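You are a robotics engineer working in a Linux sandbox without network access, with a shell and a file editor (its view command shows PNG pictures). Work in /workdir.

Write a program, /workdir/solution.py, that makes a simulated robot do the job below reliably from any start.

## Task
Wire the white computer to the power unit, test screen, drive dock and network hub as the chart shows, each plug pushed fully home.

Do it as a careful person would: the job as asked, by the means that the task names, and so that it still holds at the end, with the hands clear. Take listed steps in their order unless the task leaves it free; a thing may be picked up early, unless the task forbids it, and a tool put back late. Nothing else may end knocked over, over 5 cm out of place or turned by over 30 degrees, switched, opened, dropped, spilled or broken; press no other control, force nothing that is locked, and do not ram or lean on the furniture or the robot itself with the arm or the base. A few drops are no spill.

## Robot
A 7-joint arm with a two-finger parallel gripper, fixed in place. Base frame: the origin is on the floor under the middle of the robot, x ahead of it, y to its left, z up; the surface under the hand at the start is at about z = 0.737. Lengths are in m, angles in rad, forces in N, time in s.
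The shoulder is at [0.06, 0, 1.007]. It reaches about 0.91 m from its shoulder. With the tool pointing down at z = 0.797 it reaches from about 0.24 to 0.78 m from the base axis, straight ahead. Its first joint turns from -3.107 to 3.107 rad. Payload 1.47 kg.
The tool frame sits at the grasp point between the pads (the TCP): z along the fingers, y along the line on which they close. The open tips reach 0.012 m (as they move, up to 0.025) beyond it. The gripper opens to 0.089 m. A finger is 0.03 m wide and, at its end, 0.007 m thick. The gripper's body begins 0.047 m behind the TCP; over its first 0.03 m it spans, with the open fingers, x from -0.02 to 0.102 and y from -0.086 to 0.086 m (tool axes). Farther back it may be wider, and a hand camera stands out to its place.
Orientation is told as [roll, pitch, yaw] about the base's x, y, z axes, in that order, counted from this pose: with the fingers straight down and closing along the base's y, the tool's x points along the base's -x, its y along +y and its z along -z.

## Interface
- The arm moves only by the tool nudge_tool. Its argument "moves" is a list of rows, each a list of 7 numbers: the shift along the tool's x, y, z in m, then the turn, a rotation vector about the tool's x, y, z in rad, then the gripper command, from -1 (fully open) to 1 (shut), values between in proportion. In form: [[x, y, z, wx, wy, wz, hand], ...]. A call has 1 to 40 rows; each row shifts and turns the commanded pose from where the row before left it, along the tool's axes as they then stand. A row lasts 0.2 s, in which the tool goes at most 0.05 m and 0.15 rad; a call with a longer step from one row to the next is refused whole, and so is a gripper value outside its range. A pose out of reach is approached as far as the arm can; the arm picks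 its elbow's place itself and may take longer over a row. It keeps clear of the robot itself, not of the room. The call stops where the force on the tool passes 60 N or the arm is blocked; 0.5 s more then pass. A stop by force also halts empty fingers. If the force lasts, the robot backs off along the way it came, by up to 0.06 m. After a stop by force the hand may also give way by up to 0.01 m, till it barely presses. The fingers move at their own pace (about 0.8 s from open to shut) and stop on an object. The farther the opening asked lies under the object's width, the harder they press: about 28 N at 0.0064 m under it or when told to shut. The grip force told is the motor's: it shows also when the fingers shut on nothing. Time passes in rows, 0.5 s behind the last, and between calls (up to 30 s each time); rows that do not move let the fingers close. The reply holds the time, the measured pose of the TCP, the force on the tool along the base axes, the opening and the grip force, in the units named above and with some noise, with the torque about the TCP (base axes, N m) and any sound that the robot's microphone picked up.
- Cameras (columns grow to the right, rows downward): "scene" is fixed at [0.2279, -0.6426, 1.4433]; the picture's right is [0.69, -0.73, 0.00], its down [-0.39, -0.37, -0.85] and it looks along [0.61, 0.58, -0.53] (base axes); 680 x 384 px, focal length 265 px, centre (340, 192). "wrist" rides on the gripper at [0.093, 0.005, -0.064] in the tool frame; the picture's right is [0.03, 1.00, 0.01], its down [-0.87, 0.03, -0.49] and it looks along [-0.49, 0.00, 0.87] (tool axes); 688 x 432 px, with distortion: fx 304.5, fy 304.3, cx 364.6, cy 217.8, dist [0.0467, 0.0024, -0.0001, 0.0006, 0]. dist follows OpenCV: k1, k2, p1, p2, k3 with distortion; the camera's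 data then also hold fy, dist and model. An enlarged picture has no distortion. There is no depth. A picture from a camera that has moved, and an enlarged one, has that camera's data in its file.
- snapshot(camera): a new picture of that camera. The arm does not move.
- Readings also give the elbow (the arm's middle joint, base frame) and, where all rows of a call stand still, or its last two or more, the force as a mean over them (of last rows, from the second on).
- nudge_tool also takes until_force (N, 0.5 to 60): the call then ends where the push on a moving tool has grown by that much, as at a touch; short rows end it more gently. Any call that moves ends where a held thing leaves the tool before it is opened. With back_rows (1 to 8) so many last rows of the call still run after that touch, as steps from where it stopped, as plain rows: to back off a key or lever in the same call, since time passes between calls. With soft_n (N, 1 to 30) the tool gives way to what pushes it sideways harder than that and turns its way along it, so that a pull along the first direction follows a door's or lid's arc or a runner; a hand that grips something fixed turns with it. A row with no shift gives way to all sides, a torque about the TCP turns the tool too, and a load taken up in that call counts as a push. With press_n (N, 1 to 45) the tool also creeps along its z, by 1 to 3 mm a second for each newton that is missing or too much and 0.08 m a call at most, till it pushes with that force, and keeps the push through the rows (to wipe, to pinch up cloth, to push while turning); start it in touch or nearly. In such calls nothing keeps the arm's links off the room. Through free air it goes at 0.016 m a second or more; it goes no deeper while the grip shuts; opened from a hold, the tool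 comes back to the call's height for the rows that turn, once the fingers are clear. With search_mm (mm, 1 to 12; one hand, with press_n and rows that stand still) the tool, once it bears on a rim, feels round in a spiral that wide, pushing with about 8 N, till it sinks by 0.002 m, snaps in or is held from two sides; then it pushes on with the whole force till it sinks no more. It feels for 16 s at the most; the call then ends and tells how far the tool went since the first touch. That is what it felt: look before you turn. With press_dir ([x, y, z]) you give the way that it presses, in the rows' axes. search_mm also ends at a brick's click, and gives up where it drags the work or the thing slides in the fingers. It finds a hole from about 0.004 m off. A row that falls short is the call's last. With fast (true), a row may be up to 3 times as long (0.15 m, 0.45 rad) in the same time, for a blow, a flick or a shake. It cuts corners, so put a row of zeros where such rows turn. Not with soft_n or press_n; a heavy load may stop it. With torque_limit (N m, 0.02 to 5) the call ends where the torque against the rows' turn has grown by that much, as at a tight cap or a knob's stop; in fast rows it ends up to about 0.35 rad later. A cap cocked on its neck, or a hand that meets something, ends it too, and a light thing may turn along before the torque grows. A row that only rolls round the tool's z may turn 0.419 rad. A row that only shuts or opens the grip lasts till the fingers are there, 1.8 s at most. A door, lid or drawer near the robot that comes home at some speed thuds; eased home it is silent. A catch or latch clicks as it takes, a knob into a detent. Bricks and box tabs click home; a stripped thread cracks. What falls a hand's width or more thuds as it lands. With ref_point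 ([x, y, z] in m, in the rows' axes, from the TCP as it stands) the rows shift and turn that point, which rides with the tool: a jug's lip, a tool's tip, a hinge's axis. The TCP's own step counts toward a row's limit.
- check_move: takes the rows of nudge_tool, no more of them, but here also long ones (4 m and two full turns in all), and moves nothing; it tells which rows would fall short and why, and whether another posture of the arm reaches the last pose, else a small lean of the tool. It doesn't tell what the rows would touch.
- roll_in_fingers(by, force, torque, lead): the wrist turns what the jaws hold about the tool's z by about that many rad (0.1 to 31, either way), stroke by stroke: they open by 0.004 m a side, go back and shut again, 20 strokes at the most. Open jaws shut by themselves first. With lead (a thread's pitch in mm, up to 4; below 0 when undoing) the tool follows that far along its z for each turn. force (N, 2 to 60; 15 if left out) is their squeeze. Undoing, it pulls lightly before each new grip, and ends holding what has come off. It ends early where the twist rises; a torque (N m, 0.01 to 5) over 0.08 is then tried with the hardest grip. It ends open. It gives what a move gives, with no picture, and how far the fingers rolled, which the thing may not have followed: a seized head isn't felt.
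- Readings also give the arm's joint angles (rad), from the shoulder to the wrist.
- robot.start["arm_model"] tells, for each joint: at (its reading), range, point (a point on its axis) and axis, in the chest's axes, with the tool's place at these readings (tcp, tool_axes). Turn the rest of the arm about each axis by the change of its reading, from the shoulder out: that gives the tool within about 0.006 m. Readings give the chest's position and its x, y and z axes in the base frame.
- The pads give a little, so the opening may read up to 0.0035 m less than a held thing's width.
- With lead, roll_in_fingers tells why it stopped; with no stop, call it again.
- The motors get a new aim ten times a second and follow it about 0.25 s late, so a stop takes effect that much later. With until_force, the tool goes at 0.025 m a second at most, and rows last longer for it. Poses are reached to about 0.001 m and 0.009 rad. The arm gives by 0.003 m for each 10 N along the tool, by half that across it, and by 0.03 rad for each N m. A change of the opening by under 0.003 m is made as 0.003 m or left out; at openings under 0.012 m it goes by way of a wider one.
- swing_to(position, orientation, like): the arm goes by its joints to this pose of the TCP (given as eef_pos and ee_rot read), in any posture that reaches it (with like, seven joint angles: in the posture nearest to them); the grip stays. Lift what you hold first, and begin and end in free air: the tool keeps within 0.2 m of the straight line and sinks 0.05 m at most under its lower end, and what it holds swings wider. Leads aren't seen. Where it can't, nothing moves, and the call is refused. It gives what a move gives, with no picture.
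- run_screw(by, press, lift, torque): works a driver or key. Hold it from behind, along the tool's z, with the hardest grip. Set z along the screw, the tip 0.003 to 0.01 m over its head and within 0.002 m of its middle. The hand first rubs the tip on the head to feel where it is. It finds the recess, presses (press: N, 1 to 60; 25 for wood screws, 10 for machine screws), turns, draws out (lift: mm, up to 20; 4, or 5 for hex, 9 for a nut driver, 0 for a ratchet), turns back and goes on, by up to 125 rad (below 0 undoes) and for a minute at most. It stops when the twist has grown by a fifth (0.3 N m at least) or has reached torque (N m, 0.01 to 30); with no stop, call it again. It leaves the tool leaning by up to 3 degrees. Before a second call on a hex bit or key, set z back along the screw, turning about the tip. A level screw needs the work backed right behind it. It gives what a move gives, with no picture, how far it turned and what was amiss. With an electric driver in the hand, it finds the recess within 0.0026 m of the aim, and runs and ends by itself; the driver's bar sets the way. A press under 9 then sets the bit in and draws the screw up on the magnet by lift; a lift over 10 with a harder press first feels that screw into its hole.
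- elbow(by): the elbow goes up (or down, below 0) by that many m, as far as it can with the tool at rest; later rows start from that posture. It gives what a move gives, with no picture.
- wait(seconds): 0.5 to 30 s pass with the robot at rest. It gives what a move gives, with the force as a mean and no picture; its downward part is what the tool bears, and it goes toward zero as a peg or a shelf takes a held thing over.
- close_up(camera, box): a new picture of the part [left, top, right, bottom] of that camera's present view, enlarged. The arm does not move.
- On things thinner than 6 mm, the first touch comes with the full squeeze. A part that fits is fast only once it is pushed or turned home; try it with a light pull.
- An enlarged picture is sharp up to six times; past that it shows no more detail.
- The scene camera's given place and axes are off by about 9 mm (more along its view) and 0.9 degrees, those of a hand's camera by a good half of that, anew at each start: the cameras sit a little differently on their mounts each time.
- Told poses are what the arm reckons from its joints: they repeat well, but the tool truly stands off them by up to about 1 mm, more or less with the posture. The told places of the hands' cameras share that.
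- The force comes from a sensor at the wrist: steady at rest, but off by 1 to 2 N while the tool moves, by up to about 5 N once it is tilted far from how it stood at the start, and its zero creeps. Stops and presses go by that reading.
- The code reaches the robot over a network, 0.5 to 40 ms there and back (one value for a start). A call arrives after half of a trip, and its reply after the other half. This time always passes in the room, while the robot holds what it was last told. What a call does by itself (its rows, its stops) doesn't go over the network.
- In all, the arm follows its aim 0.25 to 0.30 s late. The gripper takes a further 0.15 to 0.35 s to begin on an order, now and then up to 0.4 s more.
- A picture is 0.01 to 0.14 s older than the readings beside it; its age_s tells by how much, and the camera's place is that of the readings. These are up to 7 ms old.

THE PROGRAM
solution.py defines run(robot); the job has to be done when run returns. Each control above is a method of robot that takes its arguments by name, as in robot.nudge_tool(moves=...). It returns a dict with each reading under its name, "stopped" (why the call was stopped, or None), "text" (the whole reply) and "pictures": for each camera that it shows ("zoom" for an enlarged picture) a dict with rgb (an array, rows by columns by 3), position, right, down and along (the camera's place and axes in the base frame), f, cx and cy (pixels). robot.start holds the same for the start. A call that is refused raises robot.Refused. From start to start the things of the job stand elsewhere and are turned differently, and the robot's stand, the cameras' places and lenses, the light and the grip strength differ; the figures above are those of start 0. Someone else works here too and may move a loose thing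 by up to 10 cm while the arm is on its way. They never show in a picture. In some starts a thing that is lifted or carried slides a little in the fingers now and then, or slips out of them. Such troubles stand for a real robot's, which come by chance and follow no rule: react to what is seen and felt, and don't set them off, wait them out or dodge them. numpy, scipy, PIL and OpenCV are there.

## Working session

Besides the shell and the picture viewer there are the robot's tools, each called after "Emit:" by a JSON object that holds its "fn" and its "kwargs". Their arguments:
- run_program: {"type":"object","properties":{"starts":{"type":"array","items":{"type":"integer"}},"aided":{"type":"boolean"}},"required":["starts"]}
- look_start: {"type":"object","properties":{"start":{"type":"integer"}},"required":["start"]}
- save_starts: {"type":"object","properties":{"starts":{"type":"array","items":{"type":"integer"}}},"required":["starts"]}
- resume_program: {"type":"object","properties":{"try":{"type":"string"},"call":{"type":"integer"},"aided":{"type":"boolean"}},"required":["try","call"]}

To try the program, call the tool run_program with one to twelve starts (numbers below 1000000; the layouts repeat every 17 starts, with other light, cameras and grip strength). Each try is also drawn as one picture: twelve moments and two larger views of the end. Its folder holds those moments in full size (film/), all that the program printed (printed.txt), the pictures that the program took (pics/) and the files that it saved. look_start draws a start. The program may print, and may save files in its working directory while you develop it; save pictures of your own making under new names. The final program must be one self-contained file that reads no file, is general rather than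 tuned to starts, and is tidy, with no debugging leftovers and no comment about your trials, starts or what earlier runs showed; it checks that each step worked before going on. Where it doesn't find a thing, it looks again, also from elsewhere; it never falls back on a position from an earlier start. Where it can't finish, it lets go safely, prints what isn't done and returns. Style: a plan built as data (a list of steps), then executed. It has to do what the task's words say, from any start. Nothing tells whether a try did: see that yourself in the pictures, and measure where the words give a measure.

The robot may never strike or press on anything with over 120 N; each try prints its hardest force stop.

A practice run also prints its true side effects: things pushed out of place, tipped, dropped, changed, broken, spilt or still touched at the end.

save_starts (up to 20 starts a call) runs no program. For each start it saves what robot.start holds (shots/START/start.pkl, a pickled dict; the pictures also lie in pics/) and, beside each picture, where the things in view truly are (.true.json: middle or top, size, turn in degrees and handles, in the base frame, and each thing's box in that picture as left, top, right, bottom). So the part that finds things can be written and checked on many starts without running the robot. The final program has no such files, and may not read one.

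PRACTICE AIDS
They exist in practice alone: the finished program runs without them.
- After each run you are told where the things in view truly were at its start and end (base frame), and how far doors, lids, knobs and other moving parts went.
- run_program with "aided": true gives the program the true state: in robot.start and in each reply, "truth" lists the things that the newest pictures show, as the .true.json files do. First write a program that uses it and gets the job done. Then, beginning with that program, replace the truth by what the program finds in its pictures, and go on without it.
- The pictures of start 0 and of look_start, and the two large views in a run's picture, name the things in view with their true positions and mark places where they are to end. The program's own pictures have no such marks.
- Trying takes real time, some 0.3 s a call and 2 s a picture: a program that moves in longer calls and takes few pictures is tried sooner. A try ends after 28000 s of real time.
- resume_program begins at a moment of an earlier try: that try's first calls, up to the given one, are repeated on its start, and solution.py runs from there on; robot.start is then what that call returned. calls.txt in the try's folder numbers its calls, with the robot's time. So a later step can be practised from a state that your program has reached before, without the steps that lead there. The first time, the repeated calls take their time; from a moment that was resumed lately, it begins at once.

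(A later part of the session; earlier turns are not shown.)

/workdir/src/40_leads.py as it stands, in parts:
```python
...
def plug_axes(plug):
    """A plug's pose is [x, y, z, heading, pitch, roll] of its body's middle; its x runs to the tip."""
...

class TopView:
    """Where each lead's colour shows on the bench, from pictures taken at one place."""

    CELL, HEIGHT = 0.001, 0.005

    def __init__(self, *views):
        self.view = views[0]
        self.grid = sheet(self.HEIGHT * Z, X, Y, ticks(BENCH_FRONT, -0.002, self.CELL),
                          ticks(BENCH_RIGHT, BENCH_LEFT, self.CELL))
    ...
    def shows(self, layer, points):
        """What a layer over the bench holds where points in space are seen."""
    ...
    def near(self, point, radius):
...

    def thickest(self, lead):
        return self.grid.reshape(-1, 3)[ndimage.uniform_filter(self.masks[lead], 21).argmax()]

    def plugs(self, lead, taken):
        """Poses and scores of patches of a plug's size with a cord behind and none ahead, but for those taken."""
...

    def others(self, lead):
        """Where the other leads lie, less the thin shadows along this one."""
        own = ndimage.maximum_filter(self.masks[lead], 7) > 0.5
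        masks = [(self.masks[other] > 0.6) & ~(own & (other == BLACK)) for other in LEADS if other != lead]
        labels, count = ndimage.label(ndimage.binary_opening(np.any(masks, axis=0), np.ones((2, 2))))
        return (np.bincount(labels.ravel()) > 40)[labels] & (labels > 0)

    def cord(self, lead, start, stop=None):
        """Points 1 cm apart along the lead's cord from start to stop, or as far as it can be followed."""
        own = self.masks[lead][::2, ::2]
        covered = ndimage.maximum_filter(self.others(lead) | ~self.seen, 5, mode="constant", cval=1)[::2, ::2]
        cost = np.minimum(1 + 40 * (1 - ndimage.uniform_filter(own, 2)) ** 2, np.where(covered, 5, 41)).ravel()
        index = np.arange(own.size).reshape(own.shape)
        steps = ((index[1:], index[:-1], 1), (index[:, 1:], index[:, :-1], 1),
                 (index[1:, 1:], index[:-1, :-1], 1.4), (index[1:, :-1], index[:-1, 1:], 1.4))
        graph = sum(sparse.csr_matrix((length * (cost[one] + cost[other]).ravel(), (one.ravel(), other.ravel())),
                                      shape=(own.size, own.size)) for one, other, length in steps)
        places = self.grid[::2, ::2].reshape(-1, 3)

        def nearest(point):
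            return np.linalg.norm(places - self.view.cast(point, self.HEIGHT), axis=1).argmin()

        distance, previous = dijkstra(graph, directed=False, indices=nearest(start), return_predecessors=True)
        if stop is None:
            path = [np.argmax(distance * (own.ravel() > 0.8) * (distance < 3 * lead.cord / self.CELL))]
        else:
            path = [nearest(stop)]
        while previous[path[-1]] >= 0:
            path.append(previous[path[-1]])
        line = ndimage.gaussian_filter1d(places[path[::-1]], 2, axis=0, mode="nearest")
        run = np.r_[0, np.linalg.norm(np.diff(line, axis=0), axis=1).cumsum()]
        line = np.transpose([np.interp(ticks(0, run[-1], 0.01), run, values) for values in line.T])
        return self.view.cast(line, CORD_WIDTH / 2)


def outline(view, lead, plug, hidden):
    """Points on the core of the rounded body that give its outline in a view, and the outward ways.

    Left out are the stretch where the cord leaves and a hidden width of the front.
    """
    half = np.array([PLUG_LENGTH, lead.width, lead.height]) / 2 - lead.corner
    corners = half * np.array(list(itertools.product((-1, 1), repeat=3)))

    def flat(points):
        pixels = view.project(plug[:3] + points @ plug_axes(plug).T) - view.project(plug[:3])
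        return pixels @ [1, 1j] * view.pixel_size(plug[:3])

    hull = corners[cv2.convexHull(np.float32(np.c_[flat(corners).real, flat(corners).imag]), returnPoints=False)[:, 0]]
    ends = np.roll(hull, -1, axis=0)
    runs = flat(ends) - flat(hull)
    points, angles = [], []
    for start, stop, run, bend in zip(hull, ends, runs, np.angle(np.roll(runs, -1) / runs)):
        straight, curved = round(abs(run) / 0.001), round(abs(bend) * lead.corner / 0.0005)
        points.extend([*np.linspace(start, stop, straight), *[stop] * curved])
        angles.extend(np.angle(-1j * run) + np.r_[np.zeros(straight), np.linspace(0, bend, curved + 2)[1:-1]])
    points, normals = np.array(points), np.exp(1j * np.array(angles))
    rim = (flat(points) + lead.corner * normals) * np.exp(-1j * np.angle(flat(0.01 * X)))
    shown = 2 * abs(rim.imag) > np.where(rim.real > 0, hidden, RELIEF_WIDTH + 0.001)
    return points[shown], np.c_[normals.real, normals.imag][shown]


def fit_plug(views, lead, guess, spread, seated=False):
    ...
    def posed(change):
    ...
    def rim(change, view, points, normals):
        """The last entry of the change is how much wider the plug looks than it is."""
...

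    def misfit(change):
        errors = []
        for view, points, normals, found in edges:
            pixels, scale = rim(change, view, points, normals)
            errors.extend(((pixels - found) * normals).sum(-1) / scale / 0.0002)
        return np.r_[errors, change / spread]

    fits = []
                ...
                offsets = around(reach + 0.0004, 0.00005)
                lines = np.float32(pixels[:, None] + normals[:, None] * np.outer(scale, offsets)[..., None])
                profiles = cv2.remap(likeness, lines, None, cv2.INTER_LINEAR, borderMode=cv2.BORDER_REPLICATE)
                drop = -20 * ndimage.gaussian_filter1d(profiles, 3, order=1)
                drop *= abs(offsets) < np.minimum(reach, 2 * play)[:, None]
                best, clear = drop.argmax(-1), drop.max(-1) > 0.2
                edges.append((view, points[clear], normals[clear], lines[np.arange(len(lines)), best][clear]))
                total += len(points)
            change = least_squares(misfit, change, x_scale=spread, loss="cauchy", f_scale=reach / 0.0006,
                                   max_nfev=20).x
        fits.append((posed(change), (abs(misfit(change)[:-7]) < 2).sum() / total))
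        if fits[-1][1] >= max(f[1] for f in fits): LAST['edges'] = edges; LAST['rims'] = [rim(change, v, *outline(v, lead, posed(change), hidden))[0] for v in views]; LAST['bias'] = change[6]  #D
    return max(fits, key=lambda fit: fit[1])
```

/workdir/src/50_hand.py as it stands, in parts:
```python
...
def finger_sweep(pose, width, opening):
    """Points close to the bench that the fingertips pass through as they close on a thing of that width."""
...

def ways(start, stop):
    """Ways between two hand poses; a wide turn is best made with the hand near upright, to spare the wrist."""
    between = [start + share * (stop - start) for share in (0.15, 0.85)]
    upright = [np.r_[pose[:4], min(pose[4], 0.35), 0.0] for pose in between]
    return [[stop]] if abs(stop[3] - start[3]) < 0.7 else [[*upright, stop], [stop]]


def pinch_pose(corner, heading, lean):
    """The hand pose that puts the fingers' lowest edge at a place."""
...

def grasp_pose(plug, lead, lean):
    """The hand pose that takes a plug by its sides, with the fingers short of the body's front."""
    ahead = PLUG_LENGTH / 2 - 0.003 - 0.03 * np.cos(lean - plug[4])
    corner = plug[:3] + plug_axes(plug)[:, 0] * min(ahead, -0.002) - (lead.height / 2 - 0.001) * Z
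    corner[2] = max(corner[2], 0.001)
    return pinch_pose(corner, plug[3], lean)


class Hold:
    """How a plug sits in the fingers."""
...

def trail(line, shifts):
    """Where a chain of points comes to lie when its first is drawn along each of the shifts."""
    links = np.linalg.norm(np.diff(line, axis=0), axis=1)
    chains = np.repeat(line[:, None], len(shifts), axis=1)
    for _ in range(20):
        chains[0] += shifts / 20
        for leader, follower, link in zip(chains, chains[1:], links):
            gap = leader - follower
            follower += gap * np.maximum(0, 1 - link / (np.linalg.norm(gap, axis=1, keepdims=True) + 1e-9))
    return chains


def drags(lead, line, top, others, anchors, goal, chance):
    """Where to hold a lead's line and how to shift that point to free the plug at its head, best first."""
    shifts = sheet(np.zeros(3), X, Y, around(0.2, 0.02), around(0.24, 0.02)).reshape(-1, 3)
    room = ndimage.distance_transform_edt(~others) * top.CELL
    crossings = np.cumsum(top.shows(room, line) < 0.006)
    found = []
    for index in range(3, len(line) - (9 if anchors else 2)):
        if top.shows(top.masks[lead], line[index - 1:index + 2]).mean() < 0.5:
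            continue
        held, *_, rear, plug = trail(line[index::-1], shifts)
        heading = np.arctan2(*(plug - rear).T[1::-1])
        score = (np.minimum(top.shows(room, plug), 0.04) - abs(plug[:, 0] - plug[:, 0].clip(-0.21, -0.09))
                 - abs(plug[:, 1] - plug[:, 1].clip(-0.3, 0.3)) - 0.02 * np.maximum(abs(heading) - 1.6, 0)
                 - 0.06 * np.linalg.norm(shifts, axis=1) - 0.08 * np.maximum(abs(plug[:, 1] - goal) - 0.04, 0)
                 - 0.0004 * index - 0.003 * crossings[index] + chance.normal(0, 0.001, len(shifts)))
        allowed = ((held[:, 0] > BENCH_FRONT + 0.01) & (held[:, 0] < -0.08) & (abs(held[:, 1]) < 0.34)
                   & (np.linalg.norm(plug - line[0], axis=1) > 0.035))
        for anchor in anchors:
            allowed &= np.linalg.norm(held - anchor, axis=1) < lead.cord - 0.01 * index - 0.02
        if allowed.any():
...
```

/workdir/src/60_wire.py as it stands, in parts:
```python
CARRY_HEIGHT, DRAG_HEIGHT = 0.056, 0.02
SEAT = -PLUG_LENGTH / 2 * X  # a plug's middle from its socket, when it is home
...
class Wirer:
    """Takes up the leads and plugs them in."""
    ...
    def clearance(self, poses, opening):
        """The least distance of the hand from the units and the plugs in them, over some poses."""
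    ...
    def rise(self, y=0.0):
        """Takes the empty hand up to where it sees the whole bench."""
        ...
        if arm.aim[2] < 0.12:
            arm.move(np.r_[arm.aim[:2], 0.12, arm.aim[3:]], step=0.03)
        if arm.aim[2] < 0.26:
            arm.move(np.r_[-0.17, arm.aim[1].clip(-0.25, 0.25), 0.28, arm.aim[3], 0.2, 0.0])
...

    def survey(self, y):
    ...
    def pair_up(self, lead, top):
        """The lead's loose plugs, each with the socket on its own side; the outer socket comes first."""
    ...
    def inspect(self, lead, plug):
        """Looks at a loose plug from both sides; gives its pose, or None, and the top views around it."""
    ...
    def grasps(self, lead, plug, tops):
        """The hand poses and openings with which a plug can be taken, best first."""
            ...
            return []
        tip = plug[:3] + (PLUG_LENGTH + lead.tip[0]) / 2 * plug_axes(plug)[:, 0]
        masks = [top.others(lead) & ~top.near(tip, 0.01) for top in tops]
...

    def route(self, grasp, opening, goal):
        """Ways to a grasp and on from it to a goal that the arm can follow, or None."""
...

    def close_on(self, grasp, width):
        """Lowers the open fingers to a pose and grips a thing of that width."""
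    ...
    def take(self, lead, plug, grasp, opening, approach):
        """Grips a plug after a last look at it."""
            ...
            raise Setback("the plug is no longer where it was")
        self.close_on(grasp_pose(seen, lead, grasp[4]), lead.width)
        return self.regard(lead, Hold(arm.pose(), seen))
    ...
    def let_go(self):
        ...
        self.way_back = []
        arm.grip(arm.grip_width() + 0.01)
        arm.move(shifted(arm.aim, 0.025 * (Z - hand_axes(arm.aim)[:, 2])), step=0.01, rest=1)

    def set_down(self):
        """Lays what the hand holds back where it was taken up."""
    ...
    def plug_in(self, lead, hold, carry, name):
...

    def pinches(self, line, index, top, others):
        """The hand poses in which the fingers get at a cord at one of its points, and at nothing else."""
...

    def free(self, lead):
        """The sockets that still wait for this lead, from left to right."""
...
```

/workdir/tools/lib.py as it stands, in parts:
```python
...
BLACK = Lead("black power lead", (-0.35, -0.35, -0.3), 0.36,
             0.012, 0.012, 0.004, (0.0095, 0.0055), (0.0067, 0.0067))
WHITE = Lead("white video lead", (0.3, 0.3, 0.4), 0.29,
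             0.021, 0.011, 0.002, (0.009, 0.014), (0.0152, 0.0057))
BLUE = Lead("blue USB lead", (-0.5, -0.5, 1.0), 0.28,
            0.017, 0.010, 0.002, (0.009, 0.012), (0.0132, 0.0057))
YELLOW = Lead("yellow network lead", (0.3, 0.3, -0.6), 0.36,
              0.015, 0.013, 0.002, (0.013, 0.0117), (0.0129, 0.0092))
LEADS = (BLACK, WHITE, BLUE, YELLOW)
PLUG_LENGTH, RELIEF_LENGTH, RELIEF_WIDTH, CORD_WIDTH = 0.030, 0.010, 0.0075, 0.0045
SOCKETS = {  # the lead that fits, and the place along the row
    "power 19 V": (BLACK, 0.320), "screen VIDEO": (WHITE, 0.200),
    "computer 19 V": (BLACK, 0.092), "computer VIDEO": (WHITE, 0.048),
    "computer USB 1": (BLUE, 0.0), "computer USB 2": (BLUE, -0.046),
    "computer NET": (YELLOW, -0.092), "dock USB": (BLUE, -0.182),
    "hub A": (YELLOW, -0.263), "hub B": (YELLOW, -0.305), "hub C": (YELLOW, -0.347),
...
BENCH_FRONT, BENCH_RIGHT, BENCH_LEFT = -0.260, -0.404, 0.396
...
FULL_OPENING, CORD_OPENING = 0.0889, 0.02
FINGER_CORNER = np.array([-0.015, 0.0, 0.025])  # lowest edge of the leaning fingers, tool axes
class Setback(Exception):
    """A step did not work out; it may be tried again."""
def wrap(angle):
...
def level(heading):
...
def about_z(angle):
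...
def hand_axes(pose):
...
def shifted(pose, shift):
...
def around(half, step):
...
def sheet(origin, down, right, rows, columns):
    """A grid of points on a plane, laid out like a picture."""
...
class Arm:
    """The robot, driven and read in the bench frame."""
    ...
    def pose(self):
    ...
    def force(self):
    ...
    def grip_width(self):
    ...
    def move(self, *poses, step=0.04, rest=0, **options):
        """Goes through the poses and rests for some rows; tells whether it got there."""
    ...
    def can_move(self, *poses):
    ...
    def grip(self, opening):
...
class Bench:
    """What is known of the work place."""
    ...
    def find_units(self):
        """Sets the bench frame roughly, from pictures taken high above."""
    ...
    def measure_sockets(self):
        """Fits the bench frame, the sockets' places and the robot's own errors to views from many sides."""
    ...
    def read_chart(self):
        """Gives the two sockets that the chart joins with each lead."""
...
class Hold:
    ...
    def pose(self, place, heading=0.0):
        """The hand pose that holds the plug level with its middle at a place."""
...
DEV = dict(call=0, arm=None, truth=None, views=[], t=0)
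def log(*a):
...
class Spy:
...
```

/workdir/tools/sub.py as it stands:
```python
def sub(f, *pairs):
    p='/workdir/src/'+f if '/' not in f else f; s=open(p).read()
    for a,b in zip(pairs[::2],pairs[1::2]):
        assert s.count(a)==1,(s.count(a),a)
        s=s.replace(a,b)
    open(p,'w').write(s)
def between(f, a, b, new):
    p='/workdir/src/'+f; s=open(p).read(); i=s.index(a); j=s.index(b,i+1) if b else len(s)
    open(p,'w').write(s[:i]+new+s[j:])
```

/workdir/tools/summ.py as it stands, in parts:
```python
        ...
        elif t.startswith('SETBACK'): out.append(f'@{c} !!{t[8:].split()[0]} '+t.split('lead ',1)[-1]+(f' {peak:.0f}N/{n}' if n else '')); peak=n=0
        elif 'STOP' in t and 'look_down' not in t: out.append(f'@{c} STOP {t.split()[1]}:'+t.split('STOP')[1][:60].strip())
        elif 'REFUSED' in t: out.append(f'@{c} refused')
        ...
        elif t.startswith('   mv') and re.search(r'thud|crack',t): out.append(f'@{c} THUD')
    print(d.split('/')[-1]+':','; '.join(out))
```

View /workdir/view/m.png

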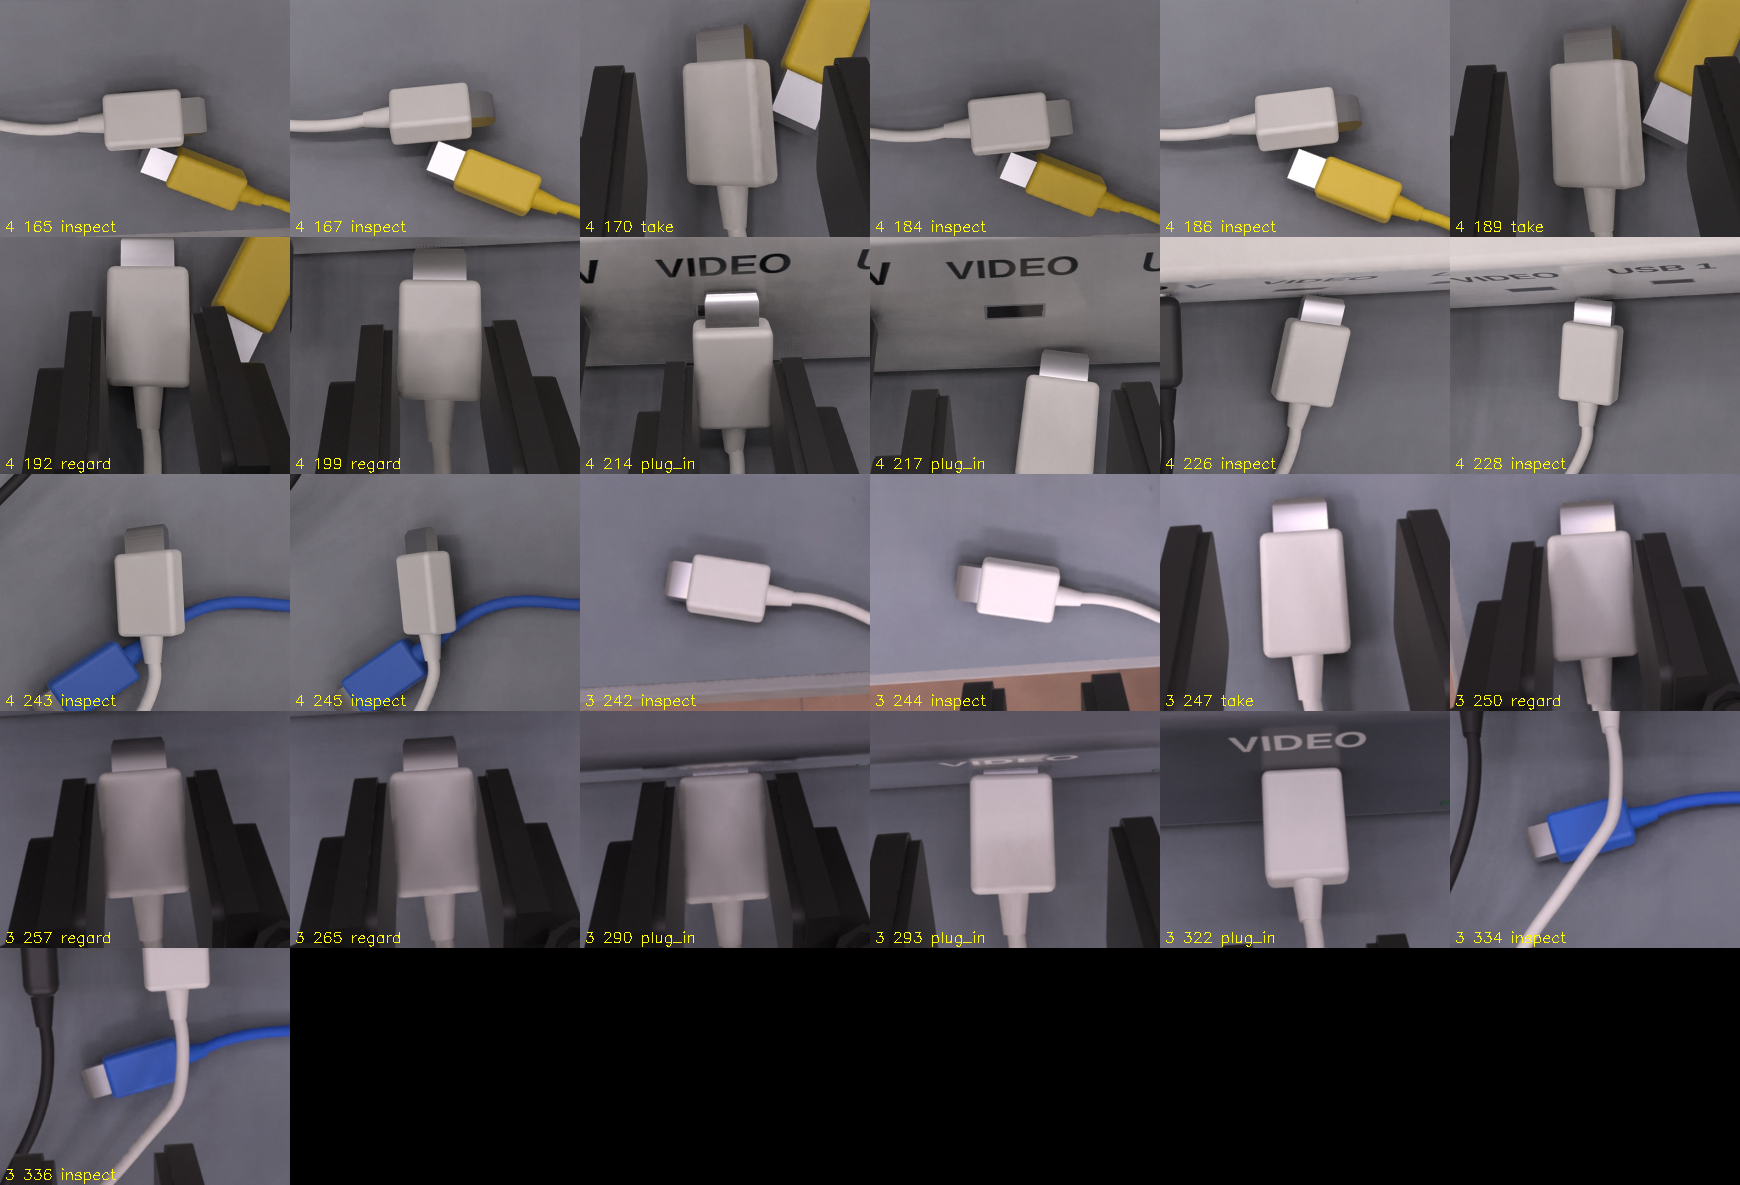

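```bash
cd /workdir && cat > /tmp/e.py <<'E'
from sub import *
sub('40_leads.py',"""    def misfit(change):
        errors = []
        for view, points, normals, found in edges:
            pixels, scale = rim(change, view, points, normals)
            errors.extend(((pixels - found) * normals).sum(-1) / scale / 0.0002)
        return np.r_[errors, change / spread]
""","""    def misses(change):
        errors = []
        for view, points, normals, found in edges:
            pixels, scale = rim(change, view, points, normals)
            errors.extend(((pixels - found) * normals).sum(-1) / scale)
        return np.array(errors)

    def misfit(change):
        return np.r_[np.arctan(3 * misses(change) / reach) * reach / 0.0009, change / spread]
""","""            change = least_squares(misfit, change, x_scale=spread, loss="cauchy", f_scale=reach / 0.0006,
                                   max_nfev=20).x
        fits.append((posed(change), (abs(misfit(change)[:-7]) < 2).sum() / total))
""","""            change = least_squares(misfit, change, x_scale=spread, max_nfev=20).x
        fits.append((posed(change), (abs(misses(change)) < 0.0004).sum() / total))
""")
sub('60_wire.py',"""        arm.grip(arm.grip_width() + 0.01)
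""","""        arm.grip(max(arm.grip_width() + 0.01, 0.026))
""")
E
tools/py /tmp/e.py && tools/py tools/fits.py runs/014_start11 runs/014_start12 | cut -c1-130 | grep -v "inspect\|take"; cat > /tmp/x1.py <<'E'
def press(w, start, path):
    arm=w.arm
    arm.opening=0.012
    arm.move(shifted(start,0.08*Z)); arm.move(shifted(start,0.006*Z),rest=2); f0=arm.force()
    arm.aim=arm.pose()
    arm.move(shifted(start,-0.003*Z),step=0.0007,until_force=3)
    arm.move(rest=2); top=arm.pose(); log('*touch',round((top[2]-start[2])*1000,1),(arm.force()-f0).round(1))
    for d in path:
        arm.move(shifted(top,d-0.0015*Z),step=0.004,rest=2); log('*',(arm.force()-f0).round(1))
    arm.move(shifted(arm.aim,0.04*Z))
def see(w,lead,k):
    top=w.survey(-0.1); ps=sorted([p for p,s in top.plugs(lead,[])],key=lambda p:-p[1])
    p,tops=w.inspect(lead,ps[k]); log('*see',lead.name[:3],None if p is None else p.round(3)); return p
def roll(w,lead,p,sign):
    side=abs(p[5])>0.7; wd,ht=(lead.height,lead.width) if side else (lead.width,lead.height)
    a,b=wd-2*lead.corner,ht-2*lead.corner; way=sign*level(p[3]+np.pi/2)
    h=wrap(2*(p[3]+np.pi/2))/2
    start=np.r_[p[:2],p[2]+ht/2+0.025,h,0,0]
    press(w,start,[(a-a*np.cos(f)+b*np.sin(f)+2*lead.corner*f)*way+(a*np.sin(f)+b*np.cos(f)-b)*Z for f in np.linspace(0,np.pi/2,7)])
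def run(robot):
    bench = Bench(Arm(Spy(robot))); w = Wirer(bench)
    bench.find_units(); bench.measure_sockets(); bench.chart = bench.read_chart()
    p=see(w,BLUE,1)
    press(w,np.r_[min(p[0],-0.021),p[1],p[2]+0.005+0.025,0,0.05,0],[0*X,-0.01*X,-0.03*X,-0.06*X])
    p=see(w,BLUE,1)
    p=see(w,YELLOW,1)
    roll(w,YELLOW,p,-1); p=see(w,YELLOW,1)
    roll(w,YELLOW,p,-1); p=see(w,YELLOW,1)
    p=see(w,YELLOW,0)
E
python3 tools/build.py dev /tmp/x1.py; YR=-.41,.1 tools/py tools/tops.py 3 500 runs/015_start3:325-400 runs/015_start0:320-350
```

```text
('plug_in', 'black') 4 med [ 0.17  0.29 -0.    0.09  1.    0.07] sd [0.09 0.11 0.   0.09] minshare 1.0
('plug_in', 'blue ') 6 med [-0.42  0.59 -0.    0.02  1.    0.06] sd [0.21 0.36 0.   0.33] minshare 1.0
('plug_in', 'white') 4 med [-0.14  0.46 -0.    0.2   1.    0.05] sd [0.04 0.16 0.   0.22] minshare 1.0
('plug_in', 'yello') 6 med [-0.55  0.64 -0.    0.23  1.    0.07] sd [0.71 0.52 0.   0.09] minshare 1.0
('regard', 'black') 8 med [-0.34  0.23  0.01  0.02  0.99  0.08] sd [0.24 0.4  0.   0.1 ] minshare 0.98
('regard', 'blue ') 12 med [-0.29  0.5   0.01  0.04  1.    0.08] sd [0.31 0.41 0.   0.06] minshare 0.93
('regard', 'white') 16 med [-0.53  0.55  0.01  0.07  0.77  0.11] sd [0.32 0.44 0.   0.13] minshare 0.5
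('regard', 'yello') 12 med [-0.44 -0.03  0.01  0.02  0.97  0.08] sd [0.47 0.27 0.01 0.12] minshare 0.66
1193 lines
```

View /workdir/view/m.png

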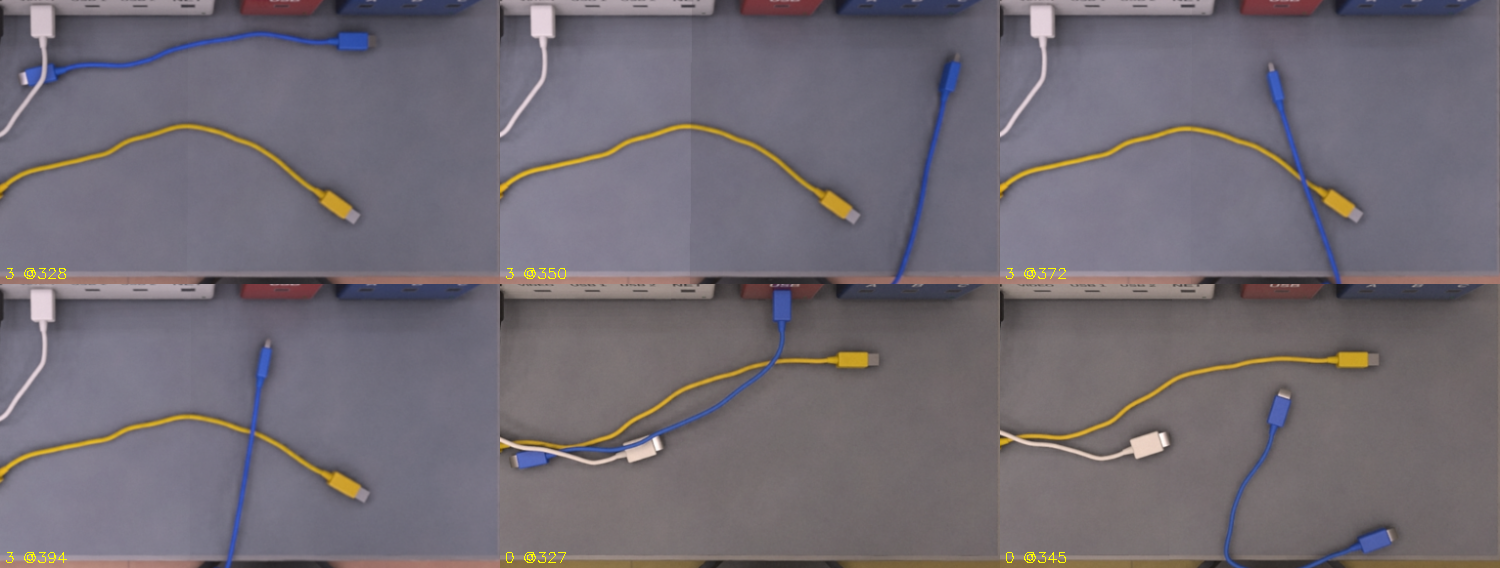

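Emit:
{"fn": "run_program", "kwargs": {"starts": [3], "aided": true}}

```text
start 3: the program ran to its end; ended at 152 s after 117 calls; force stops 0; side effects: none; picture: runs/016_start3/film.png
truly, at the start (base frame, m): black lead middle [0.551, 0.27, 0.739]; black plug middle [0.465, 0.441, 0.742], turned 52.0 degrees; black plug middle [0.552, 0.08, 0.742], turned 164.0 degrees; yellow lead middle [0.5, 0.178, 0.739]; yellow plug middle [0.464, 0.363, 0.742], turned 30.0 degrees; yellow plug middle [0.438, 0.007, 0.742], turned 141.0 degrees; white lead middle [0.515, 0.428, 0.74]; white plug middle [0.496, 0.59, 0.741], turned 13.0 degrees; white plug middle [0.535, 0.265, 0.742], turned -172.0 degrees; blue lead middle [0.605, 0.14, 0.739]; blue plug middle [0.587, 0.299, 0.741], turned 10.0 degrees; blue plug middle [0.604, -0.018, 0.741], turned 176.0 degrees; cream top shell middle [0.483, -0.365, 0.741], turned -116.0 degrees; blue circuit board middle [0.661, -0.307, 0.756], turned -117.0 degrees; rib rest middle [0.66, -0.31, 0.741], turned -117.0 degrees
truly, at the end (base frame, m): black lead middle [0.55, 0.27, 0.739]; black plug middle [0.465, 0.441, 0.742], turned 52.0 degrees; yellow lead middle [0.5, 0.179, 0.739]; yellow plug middle [0.464, 0.363, 0.742], turned 30.0 degrees; yellow plug middle [0.437, 0.007, 0.742], turned 141.0 degrees; white lead middle [0.515, 0.428, 0.74]; white plug middle [0.496, 0.59, 0.741], turned 13.0 degrees; white plug middle [0.535, 0.265, 0.742], turned -172.0 degrees; blue lead middle [0.579, 0.141, 0.739]; blue plug middle [0.59, 0.3, 0.741], turned 5.0 degrees; blue plug middle [0.547, -0.015, 0.741], turned 169.0 degrees; contact cleaner can middle [0.826, 0.526, 0.823], turned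 -44.0 degrees
```

```bash
cd /workdir && python3 tools/summ.py runs/016_* | sed -E 's/@[0-9]+ //g; s/ +/ /g'
```

```text
016_start3: see blu [-0.027 -0.259 0.005 -1.585 0.001 -0. ]; STOP press:stopped in row 13: the force on the tool changed by as much; touch 0.5 [-0.3 -0. 1. ]; [-0.8 0.1 3. ]; [0.8 0. 2.9]; [0.7 0. 3.1]; [1.1 0.2 3.2]; see blu [-0.085 -0.259 0.005 -1.712 0.008 -0.001]; see yel [-0.193 -0.241 0.006 -2.193 0.008 0.009]; STOP press:stopped in row 11: the force on the tool changed by as much; touch 0.2 [-0.5 -0.1 0.5]; [-2.8 -0.3 6.1]; [-0.5 -0.1 0.3]; [-0.6 -0. 0.3]; [-0.5 -0.1 0.3]; [-0.5 -0. 0.4]; [-0.4 -0.2 0.4]; [-0.5 -0.1 0.4]; see yel [-0.194 -0.241 0.006 -2.192 0.015 0.011]; STOP press:stopped in row 10: the force on the tool changed by as much; touch 1.0 [-0.4 -0.1 0.7]; [-1. 0.2 5.1]; [-0.4 0. 0.4]; [-0.5 0. 0.2]; [-0.5 -0. 0.3]; [-0.5 0. 0.2]; [-0.4 -0.2 0.4]; [-0.4 -0.1 0.2]; see yel [-0.195 -0.241 0.006 -2.199 0.015 0.009]; see yel [-0.187 0.114 0.006 2.15 0.016 0.015]
```

```bash
cd /workdir
cat > /tmp/e.py <<'E'
from sub import *
between('50_hand.py','def trail(',None,'''def presses(lead, plug, tops):
    """Hand poses in which the shut fingers' ends bear on a plug and on nothing else, best first."""
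    summit = plug[:3] + abs(plug_axes(plug)[2, 1:]) @ [lead.width / 2, lead.height / 2] * Z
    leads, plugs = ([top.others(lead, least) for top in tops] for least in (2, 8))
    found = []
    for along, heading, (lean, ahead) in itertools.product(
            around(0.018, 0.006), around(1.5, 0.5), ((0.03, 0.015), (0.03, 0.026), (0.7, 0.0))):
        pose = pinch_pose(summit + along * level(plug[3]) - ahead * level(heading), heading, lean)
        points = finger_ends(pose)
        over = (abs((points - plug[:3]) @ about_z(plug[3]))[:, :2] < [PLUG_LENGTH / 2, lead.width / 2]).all(1)
        crossed = filled(tops, leads, points)
        if over.sum() >= 20 and not (crossed & over).any() and not filled(tops, plugs, points[~over]).any():
            found.append((crossed.sum() - over.sum() + 20 * abs(heading), pose))
    return [pose for _, pose in sorted(found, key=lambda entry: entry[0])]


def open_places(lead, plug, top, goal, anchor):
    """Places to which a plug can be slid, best first: clear of other leads and on the way to its socket."""
    places = (plug[:3] + sheet(np.zeros(3), X, Y, around(0.12, 0.01), around(0.12, 0.01))).reshape(-1, 3)
    distance = np.linalg.norm(places - plug[:3], axis=1)
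    allowed = (distance > 0.025) & (places[:, 0] > BENCH_FRONT + 0.03) & (places[:, 0] < -0.08)
    allowed &= abs(places[:, 1]) < 0.33
    if anchor is not None:
        allowed &= np.linalg.norm(places - anchor, axis=1) < lead.cord - 0.01
    score = -0.1 * distance - 0.05 * abs(places[:, 1] - goal[1]) - 0.05 * abs(places[:, 0] + 0.15)
    for least in (2, 8):
        room = ndimage.distance_transform_edt(~top.others(lead, least)) * top.CELL
        passage = top.shows(room, np.linspace(plug[:3], places, 13)[1:])
        score += passage[-1].clip(0, 0.035) / 2 - 0.15 * distance * (passage < 0.012).mean(0)
    return places[allowed][np.argsort(-score[allowed])]
''')
sub('50_hand.py','''def ways(start''','''def finger_ends(pose):
    """Points on the lowest part of the shut fingers' ends."""
    points = sheet(FINGER_CORNER * Z, X, Y, around(0.016, 0.002), around(0.01, 0.002)).reshape(-1, 3)
    points = pose[:3] + points @ hand_axes(pose).T
    return points[points[:, 2] < points[:, 2].min() + 0.006]


def ways(start''',
'''def grasp_pose(plug, lead, lean):
    """The hand pose that takes a plug by its sides, with the fingers short of the body's front."""''',
'''def grasp_pose(plug, lead, lean, floor):
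    """The hand pose that takes a plug by its sides, with the fingers short of its front and above a floor."""''',
'max(corner[2], 0.001)','max(corner[2], floor)')
between('40_leads.py','    def others(','    def cord(','''    def others(self, lead, least=2):
        """Where things at least so many cells thick lie that are not this lead, nor the shadows along it."""
        own = ndimage.maximum_filter(self.masks[lead], 7) > 0.5
        square = np.ones((least, least))
        found = np.any([ndimage.binary_opening((self.masks[other] > 0.6) & ~(own & (other in (BLACK, WHITE))), square)
                        for other in LEADS if other != lead], axis=0)
        if lead == WHITE:  # the other plugs' shiny tips look white too
            bodies = ndimage.binary_opening(self.masks[YELLOW] + self.masks[BLUE] > 0.6, np.ones((8, 8)))
            found |= ndimage.binary_dilation(bodies, iterations=10) & (self.masks[WHITE] > 0.6)
        labels = ndimage.label(found)[0]
        return (np.bincount(labels.ravel()) > 40)[labels] & found

''')
sub('40_leads.py','''def outline(''','''def filled(tops, layers, points):
    """Which of the points lie in something that each top view shows in its layer."""
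    return np.all([top.shows(layer, points) for top, layer in zip(tops, layers)], axis=0)


def outline(''',"~(own & (other in (BLACK, WHITE)))","~(own & (other == BLACK))",
'''    def thickest(''','''    def hide_tip(self, lead, plug):
        """Keeps a plug's own metal tip from being taken for another lead."""
        tip = self.near(plug[:3] + (PLUG_LENGTH + lead.tip[0]) / 2 * plug_axes(plug)[:, 0], np.hypot(*lead.tip) / 2)
        for other in {WHITE, BLACK} - {lead}:
            self.masks[other][tip] = 0

    def thickest(''')
between('60_wire.py','        tip = plug[:3] + (PLUG_LENGTH','    def route(','''        found = []
        for least, floor, spares in ((2, 0.001, (0.012, 0.006)), (8, CORD_WIDTH + 0.0005, (0.005,))):
            if DEV.get('high') and least == 2: continue  #D
            layers = [top.others(lead, least) for top in tops]
            for lean, spare in itertools.product((0.8, 0.95, 0.65, 1.05, 0.5), spares):
                pose, opening = grasp_pose(plug, lead, lean, floor), lead.width + spare
                if (not filled(tops, layers, finger_sweep(pose, lead.width, opening)).any()
                        and self.clearance([pose], opening) > 0.003):
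                    found.append((pose, opening))
        if not found: log('*no grasp')  #D
        return found

''')
between('60_wire.py','    def pinches(','    def free(','''    def rub(self, start, stop, pace):
        """Sets the shut fingers' ends down on something and moves them along, pressing lightly."""
        arm = self.arm
        over = shifted(start, 0.012 * Z)
        approach = [np.r_[min(start[0], -0.1), start[1], 0.15, start[3:]], shifted(start, 0.08 * Z), over]
        if (self.clearance([*approach, *np.linspace(start, stop, 8)], 0.0) < 0.003
                or not arm.can_move(*approach, shifted(start, -0.005 * Z), stop)):
            return False
        arm.opening = 0.0
        if not (arm.move(*approach[:2]) and arm.move(over, step=0.01, until_force=6, rest=1)):
            raise Setback("the fingers met something on their way down")
        if arm.move(shifted(start, -0.004 * Z), step=0.001, until_force=3):
            raise Setback("the lead is no longer where it was")
        press = {"press_n": 4, "press_dir": (-hand_axes(start)[2]).tolist()}
        arm.move(rest=4, **press)
        arm.move(arm.aim + stop - start, step=pace, **press)
        arm.aim = arm.pose()
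        arm.move(shifted(arm.aim, 0.04 * Z), step=0.01)
        return True

    def anchor(self, lead):
        """Where the cord leaves the lead's plugged end; None if both ends are loose."""
        for name in self.bench.plugged.intersection(self.bench.chart[lead]):
            return self.bench.sockets[name] - (PLUG_LENGTH + RELIEF_LENGTH) * X
        return None

    def slide(self, lead, plug, name, top, tops):
        """Slides a plug that cannot be taken into the open, and turns it towards the units."""
        places = open_places(lead, plug, top, self.bench.sockets[name], self.anchor(lead))
        turn = plug[3].clip(-1.4, 1.4) - plug[3]
        for place, start in itertools.product(places[:30:10], presses(lead, plug, tops)):
            stop = np.r_[place + about_z(turn) @ (start - plug)[:3], start[3] + turn, start[4:]]
            if self.rub(start, stop, 0.006):
                log('*slide', lead.name[:3], plug[[0, 1, 3]].round(2), (place - plug[:3])[:2].round(2), start[3:5])  #D
                return True
        return False

    def turn_over(self, lead, plug, top):
        """Rolls the cord behind a plug that lies on its side by a quarter turn."""
        line, others = top.cord(lead, cord_end(plug)), top.others(lead)
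        for before, point, after in zip(line[1:9], line[2:], line[3:]):
            heading = wrap(2 * np.arctan2(*(after - before)[1::-1]) + np.pi) / 2
            start = np.r_[point[:2], CORD_WIDTH + FINGER_CORNER[2], heading.clip(-0.9, 0.9), 0.0, 0.0]
            stop = shifted(start, self.chance.choice([-0.008, 0.008]) * level(heading))
            if DEV.get('sign'): stop = shifted(start, DEV['sign'] * level(heading))  #D
            if not top.shows(others, finger_ends(start)).any() and self.rub(start, stop, 0.001):
                log('*turned over')  #D
                return True
        return False

    def draw_out(self, lead, top, plugs):
        """Pulls a lead along by its cord, so that a plug that is buried or out of sight comes into the open."""
        arm, anchor = self.arm, self.anchor(lead)
        ends = [cord_end(plug) for plug in plugs] + ([] if anchor is None else [anchor])
        line = top.cord(lead, *ends[:2]) if plugs else top.cord(lead, ends[0] if ends else top.thickest(lead))[::-1]
        others = top.others(lead)
        for index, lean in itertools.product(range(self.chance.integers(2, 5), len(line) - 2), (0.7, 0.3)):
            heading = np.arctan2(*(line[index + 1] - line[index - 1])[1::-1])
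            pinch = pinch_pose(np.r_[line[index, :2], 0.0006], wrap(2 * heading) / 2, lean)
            shift = (line[index] + 0.07 * level(heading)).clip([-0.2, -0.3, 0], [-0.1, 0.3, 1]) - line[index]
            approach = [np.r_[min(pinch[0], -0.1), pinch[1], 0.14, pinch[3:]], shifted(pinch, 0.05 * Z)]
            drag = [shifted(pinch, 0.015 * Z), shifted(pinch, shift + 0.015 * Z), shifted(pinch, shift + 0.003 * Z)]
            if (top.shows(top.masks[lead], line[index - 1:index + 2]).mean() > 0.5
                    and not top.shows(others, finger_sweep(pinch, 0.0, CORD_OPENING)).any()
                    and self.clearance([*approach, pinch, *np.linspace(*drag[:2], 8)], CORD_OPENING) > 0.004
                    and arm.can_move(*approach, pinch, *drag)):
                log('*drag', lead.name[:3], index, line[index, :2].round(3), shift[:2].round(2))  #D
                arm.opening = CORD_OPENING
                if not arm.move(*approach, rest=1):
                    raise Setback("the cord could not be reached")
                self.close_on(pinch, CORD_WIDTH)
                arm.move(*drag, step=0.02, until_force=8)
                self.let_go()
                return
        raise Setback("the lead cannot be got at")

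    def advance(self, lead, setbacks):
        """Plugs in one end of a lead, or moves the lead so that this can be done."""
        side = np.sign(sum(SOCKETS[name][1] for name in self.bench.chart[lead]))
        top = self.survey(side * (0.1, 0.2, -0.05)[setbacks % 3])
        awkward = []
        for plug, name in self.pair_up(lead, top):
            plug, tops = self.inspect(lead, plug)
            if plug is None:
                log('*no plug')  #D
                continue
            for each in (top, *tops):
                each.hide_tip(lead, plug)
            awkward.append((plug, name, tops))
            if abs(plug[5]) > ON_ITS_SIDE or setbacks % 3 == 2:
                log('*roll', plug[5])  #D
                continue
            for grasp, opening in self.grasps(lead, plug, tops):
                route = self.route(grasp, opening, Hold(grasp, plug).pose(self.bench.sockets[name] + SEAT))
                if route:
                    if opening < lead.width + 0.0055: log('*high')  #D
                    self.plug_in(lead, self.take(lead, plug, grasp, opening, route[0]), route[1], name)
                    return
                log('no route', grasp[4])  #D
        for plug, name, tops in awkward:
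            if (abs(plug[5]) > ON_ITS_SIDE and self.turn_over(lead, plug, top)) or self.slide(lead, plug, name, top, tops):
                return
        self.draw_out(lead, top, [plug for plug, _, _ in awkward])

''')
sub('60_wire.py','CARRY_HEIGHT, DRAG_HEIGHT = 0.056, 0.02','CARRY_HEIGHT = 0.056\nON_ITS_SIDE = 0.8  # the roll from which on the fingers would not right a plug',
"self.close_on(grasp_pose(seen, lead, grasp[4]), lead.width)","self.close_on(grasp + (seen - plug) * [1, 1, 0, 1, 0, 0], lead.width)",
"""        arm.grip(max(arm.grip_width() + 0.01, 0.026))
        arm.move(shifted(arm.aim, 0.025 * (Z - hand_axes(arm.aim)[:, 2])), step=0.01, rest=1)
""","""        start = arm.aim
        for opening in (max(arm.grip_width() + 0.01, 0.026), 0.045):
            arm.grip(opening)
            if arm.move(shifted(start, 0.025 * (Z - hand_axes(start)[:, 2])), step=0.01, until_force=6, rest=1):
                return
""","""            arm.move(np.r_[arm.aim[:2], 0.12, arm.aim[3:]], step=0.03)
""","""            arm.move(np.r_[arm.aim[:2], 0.12, arm.aim[3:]], step=0.03)
""")
sub('40_leads.py','''class TopView:''','''def cord_end(plug):
    return plug[:3] - (PLUG_LENGTH / 2 + RELIEF_LENGTH) * plug_axes(plug)[:, 0]


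class TopView:''')
E
tools/py /tmp/e.py; cat > /tmp/x1.py <<'E'
def see(w,lead,k):
    top=w.survey(-0.1); ps=sorted([p for p,s in top.plugs(lead,[])],key=lambda p:-p[1])
    p,tops=w.inspect(lead,ps[k]); log('*see',lead.name[:3],None if p is None else p.round(3)); return p,top
_run=run
def run(robot):
    if robot.start['eef_pos'][0]>9: return
    bench = Bench(Arm(Spy(robot))); w = Wirer(bench)
    bench.find_units(); bench.measure_sockets(); bench.chart = bench.read_chart()
    DEV['sign']=-0.008
    for lead in (BLUE,YELLOW,WHITE):
        p,top=see(w,lead,1)
        for _ in range(2):
            try: w.turn_over(lead,p,top)
            except Setback as e: log('SETBACK',lead.name,e)
            p,top=see(w,lead,1)
        see(w,lead,0)
        for _ in range(2):
            try: w.advance(lead,0)
            except Setback as e: log('SETBACK',lead.name,e); w.set_down()
    w.survey(0)
E
python3 tools/build.py dev /tmp/x1.py
```

```text
1253 lines
```

Emit:
{"fn": "run_program", "kwargs": {"starts": [6], "aided": true}}

```text
start 6: the program ran to its end; ended at 600 s after 424 calls; force stops 0; side effects: none; picture: runs/017_start6/film.png
truly, at the start (base frame, m): black lead middle [0.412, 0.218, 0.735]; black plug middle [0.426, 0.412, 0.738], turned 11.0 degrees; black plug middle [0.367, 0.026, 0.738], turned 169.0 degrees; yellow lead middle [0.421, 0.037, 0.735]; yellow plug middle [0.463, 0.229, 0.739], turned -11.0 degrees; yellow plug middle [0.373, -0.154, 0.739], turned 166.0 degrees; white lead middle [0.49, 0.331, 0.735]; white plug middle [0.486, 0.482, 0.738], turned 30.0 degrees; white plug middle [0.52, 0.173, 0.738], turned -160.0 degrees; blue lead middle [0.546, 0.044, 0.735]; blue plug middle [0.571, 0.197,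 0.737], turned 13.0 degrees; blue plug middle [0.469, -0.088, 0.737], turned 130.0 degrees; wiring chart middle [0.859, 0.111, 0.859], turned -84.0 degrees
truly, at the end (base frame, m): black lead middle [0.412, 0.218, 0.735]; black plug middle [0.426, 0.412, 0.738], turned 11.0 degrees; black plug middle [0.367, 0.026, 0.738], turned 169.0 degrees; yellow lead middle [0.514, -0.023, 0.753]; yellow plug middle [0.611, 0.072, 0.768], turned -93.0 degrees; yellow plug middle [0.6, -0.14, 0.768], turned -93.0 degrees; white lead middle [0.54, 0.303, 0.754]; white plug middle [0.623, 0.364, 0.768], turned -91.0 degrees; white plug middle [0.616, 0.213, 0.768], turned -93.0 degrees; blue lead middle [0.528, 0.063, 0.755]; blue plug middle [0.611, 0.118, 0.768], turned -92.0 degrees; blue plug middle [0.604, -0.017, 0.768], turned -93.0 degrees
```

```bash
cd /workdir && sed -i "s/and 'look_down' not in t:/and 'look_down' not in t and not ('mv rub' in t and 'changed by' in t):/; s/    print(d.split('\/')\[-1\]+':','; '.join(out))/    print(d.split('\/')[-1]+':',re.sub(' +',' ','; '.join(out)).replace('0.','.').replace('stopped in row','row').replace('the force on the tool changed by as much','force'))/" tools/summ.py; python3 tools/summ.py runs/017_*
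```

```text
017_start6: @33 see blu [-.147 -.26 .005 -2.403 .002 -.006]; @40 turned over; @50 see blu [-.148 -.259 .005 -2.289 .002 -.006]; @57 turned over; @67 see blu [-.15 -.256 .006 -2.272 .001 -.011]; @77 see blu [-.057 .034 .006 1.946 .003 .029]; OK(dock USB 20N/9 -.9); OK(c USB 2 19N/10 -.5); @163 see yel [-.238 -.329 .007 -1.776 -.001 .061]; @170 turned over; @181 see yel [-.244 -.327 .008 -1.774 -.007 .08 ]; @188 turned over; @199 see yel [-.25 -.325 .008 -1.777 .007 .024]; @209 see yel [-.168 .056 .007 1.431 -.002 .006]; OK(hub B 15N/10 -.9); OK(c NET 20N/12 -.8); @298 see whi [-.108 .004 .006 -1.166 .001 -.027]; @305 turned over; @315 see whi [-.112 .003 .006 -1.113 -.001 -.028]; @322 turned over; @332 see whi [-.118 .001 .005 -1.143 -. -.025]; @342 see whi [-.158 .311 .006 2.148 .004 .032]; OK(screen VIDEO 14N/9 -.4); OK(c VIDEO 22N/11 -.6)
```

```bash
cd /workdir; cat > /tmp/e.py <<'E'
from sub import *
between('60_wire.py','    def turn_over(','    def draw_out(','''    def turn_over(self, lead, plug):
        """Draws a plug that stands on its side over by its top edge, under the slope of the shut fingers' ends."""
        heading = wrap(2 * plug[3] + np.pi) / 2
        for way in self.chance.permutation([-1, 1]):
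            edge = plug[:3] + (lead.width * Z + way * lead.height * level(heading)) / 2 - 0.001 * Z
            start = np.r_[edge, heading, -0.45 * way, 0.0]
            start = shifted(start, -hand_axes(start) @ (FINGER_CORNER * Z + way * 0.005 * X))
            if self.rub(start, shifted(start, way * 0.02 * level(heading)), 0.001):
                log('*turned over', way)  #D
                return True
        return False

''')
sub('60_wire.py',"self.turn_over(lead, plug, top))","self.turn_over(lead, plug))")
E
tools/py /tmp/e.py; python3 tools/build.py dev
```

```text
1235 lines
```

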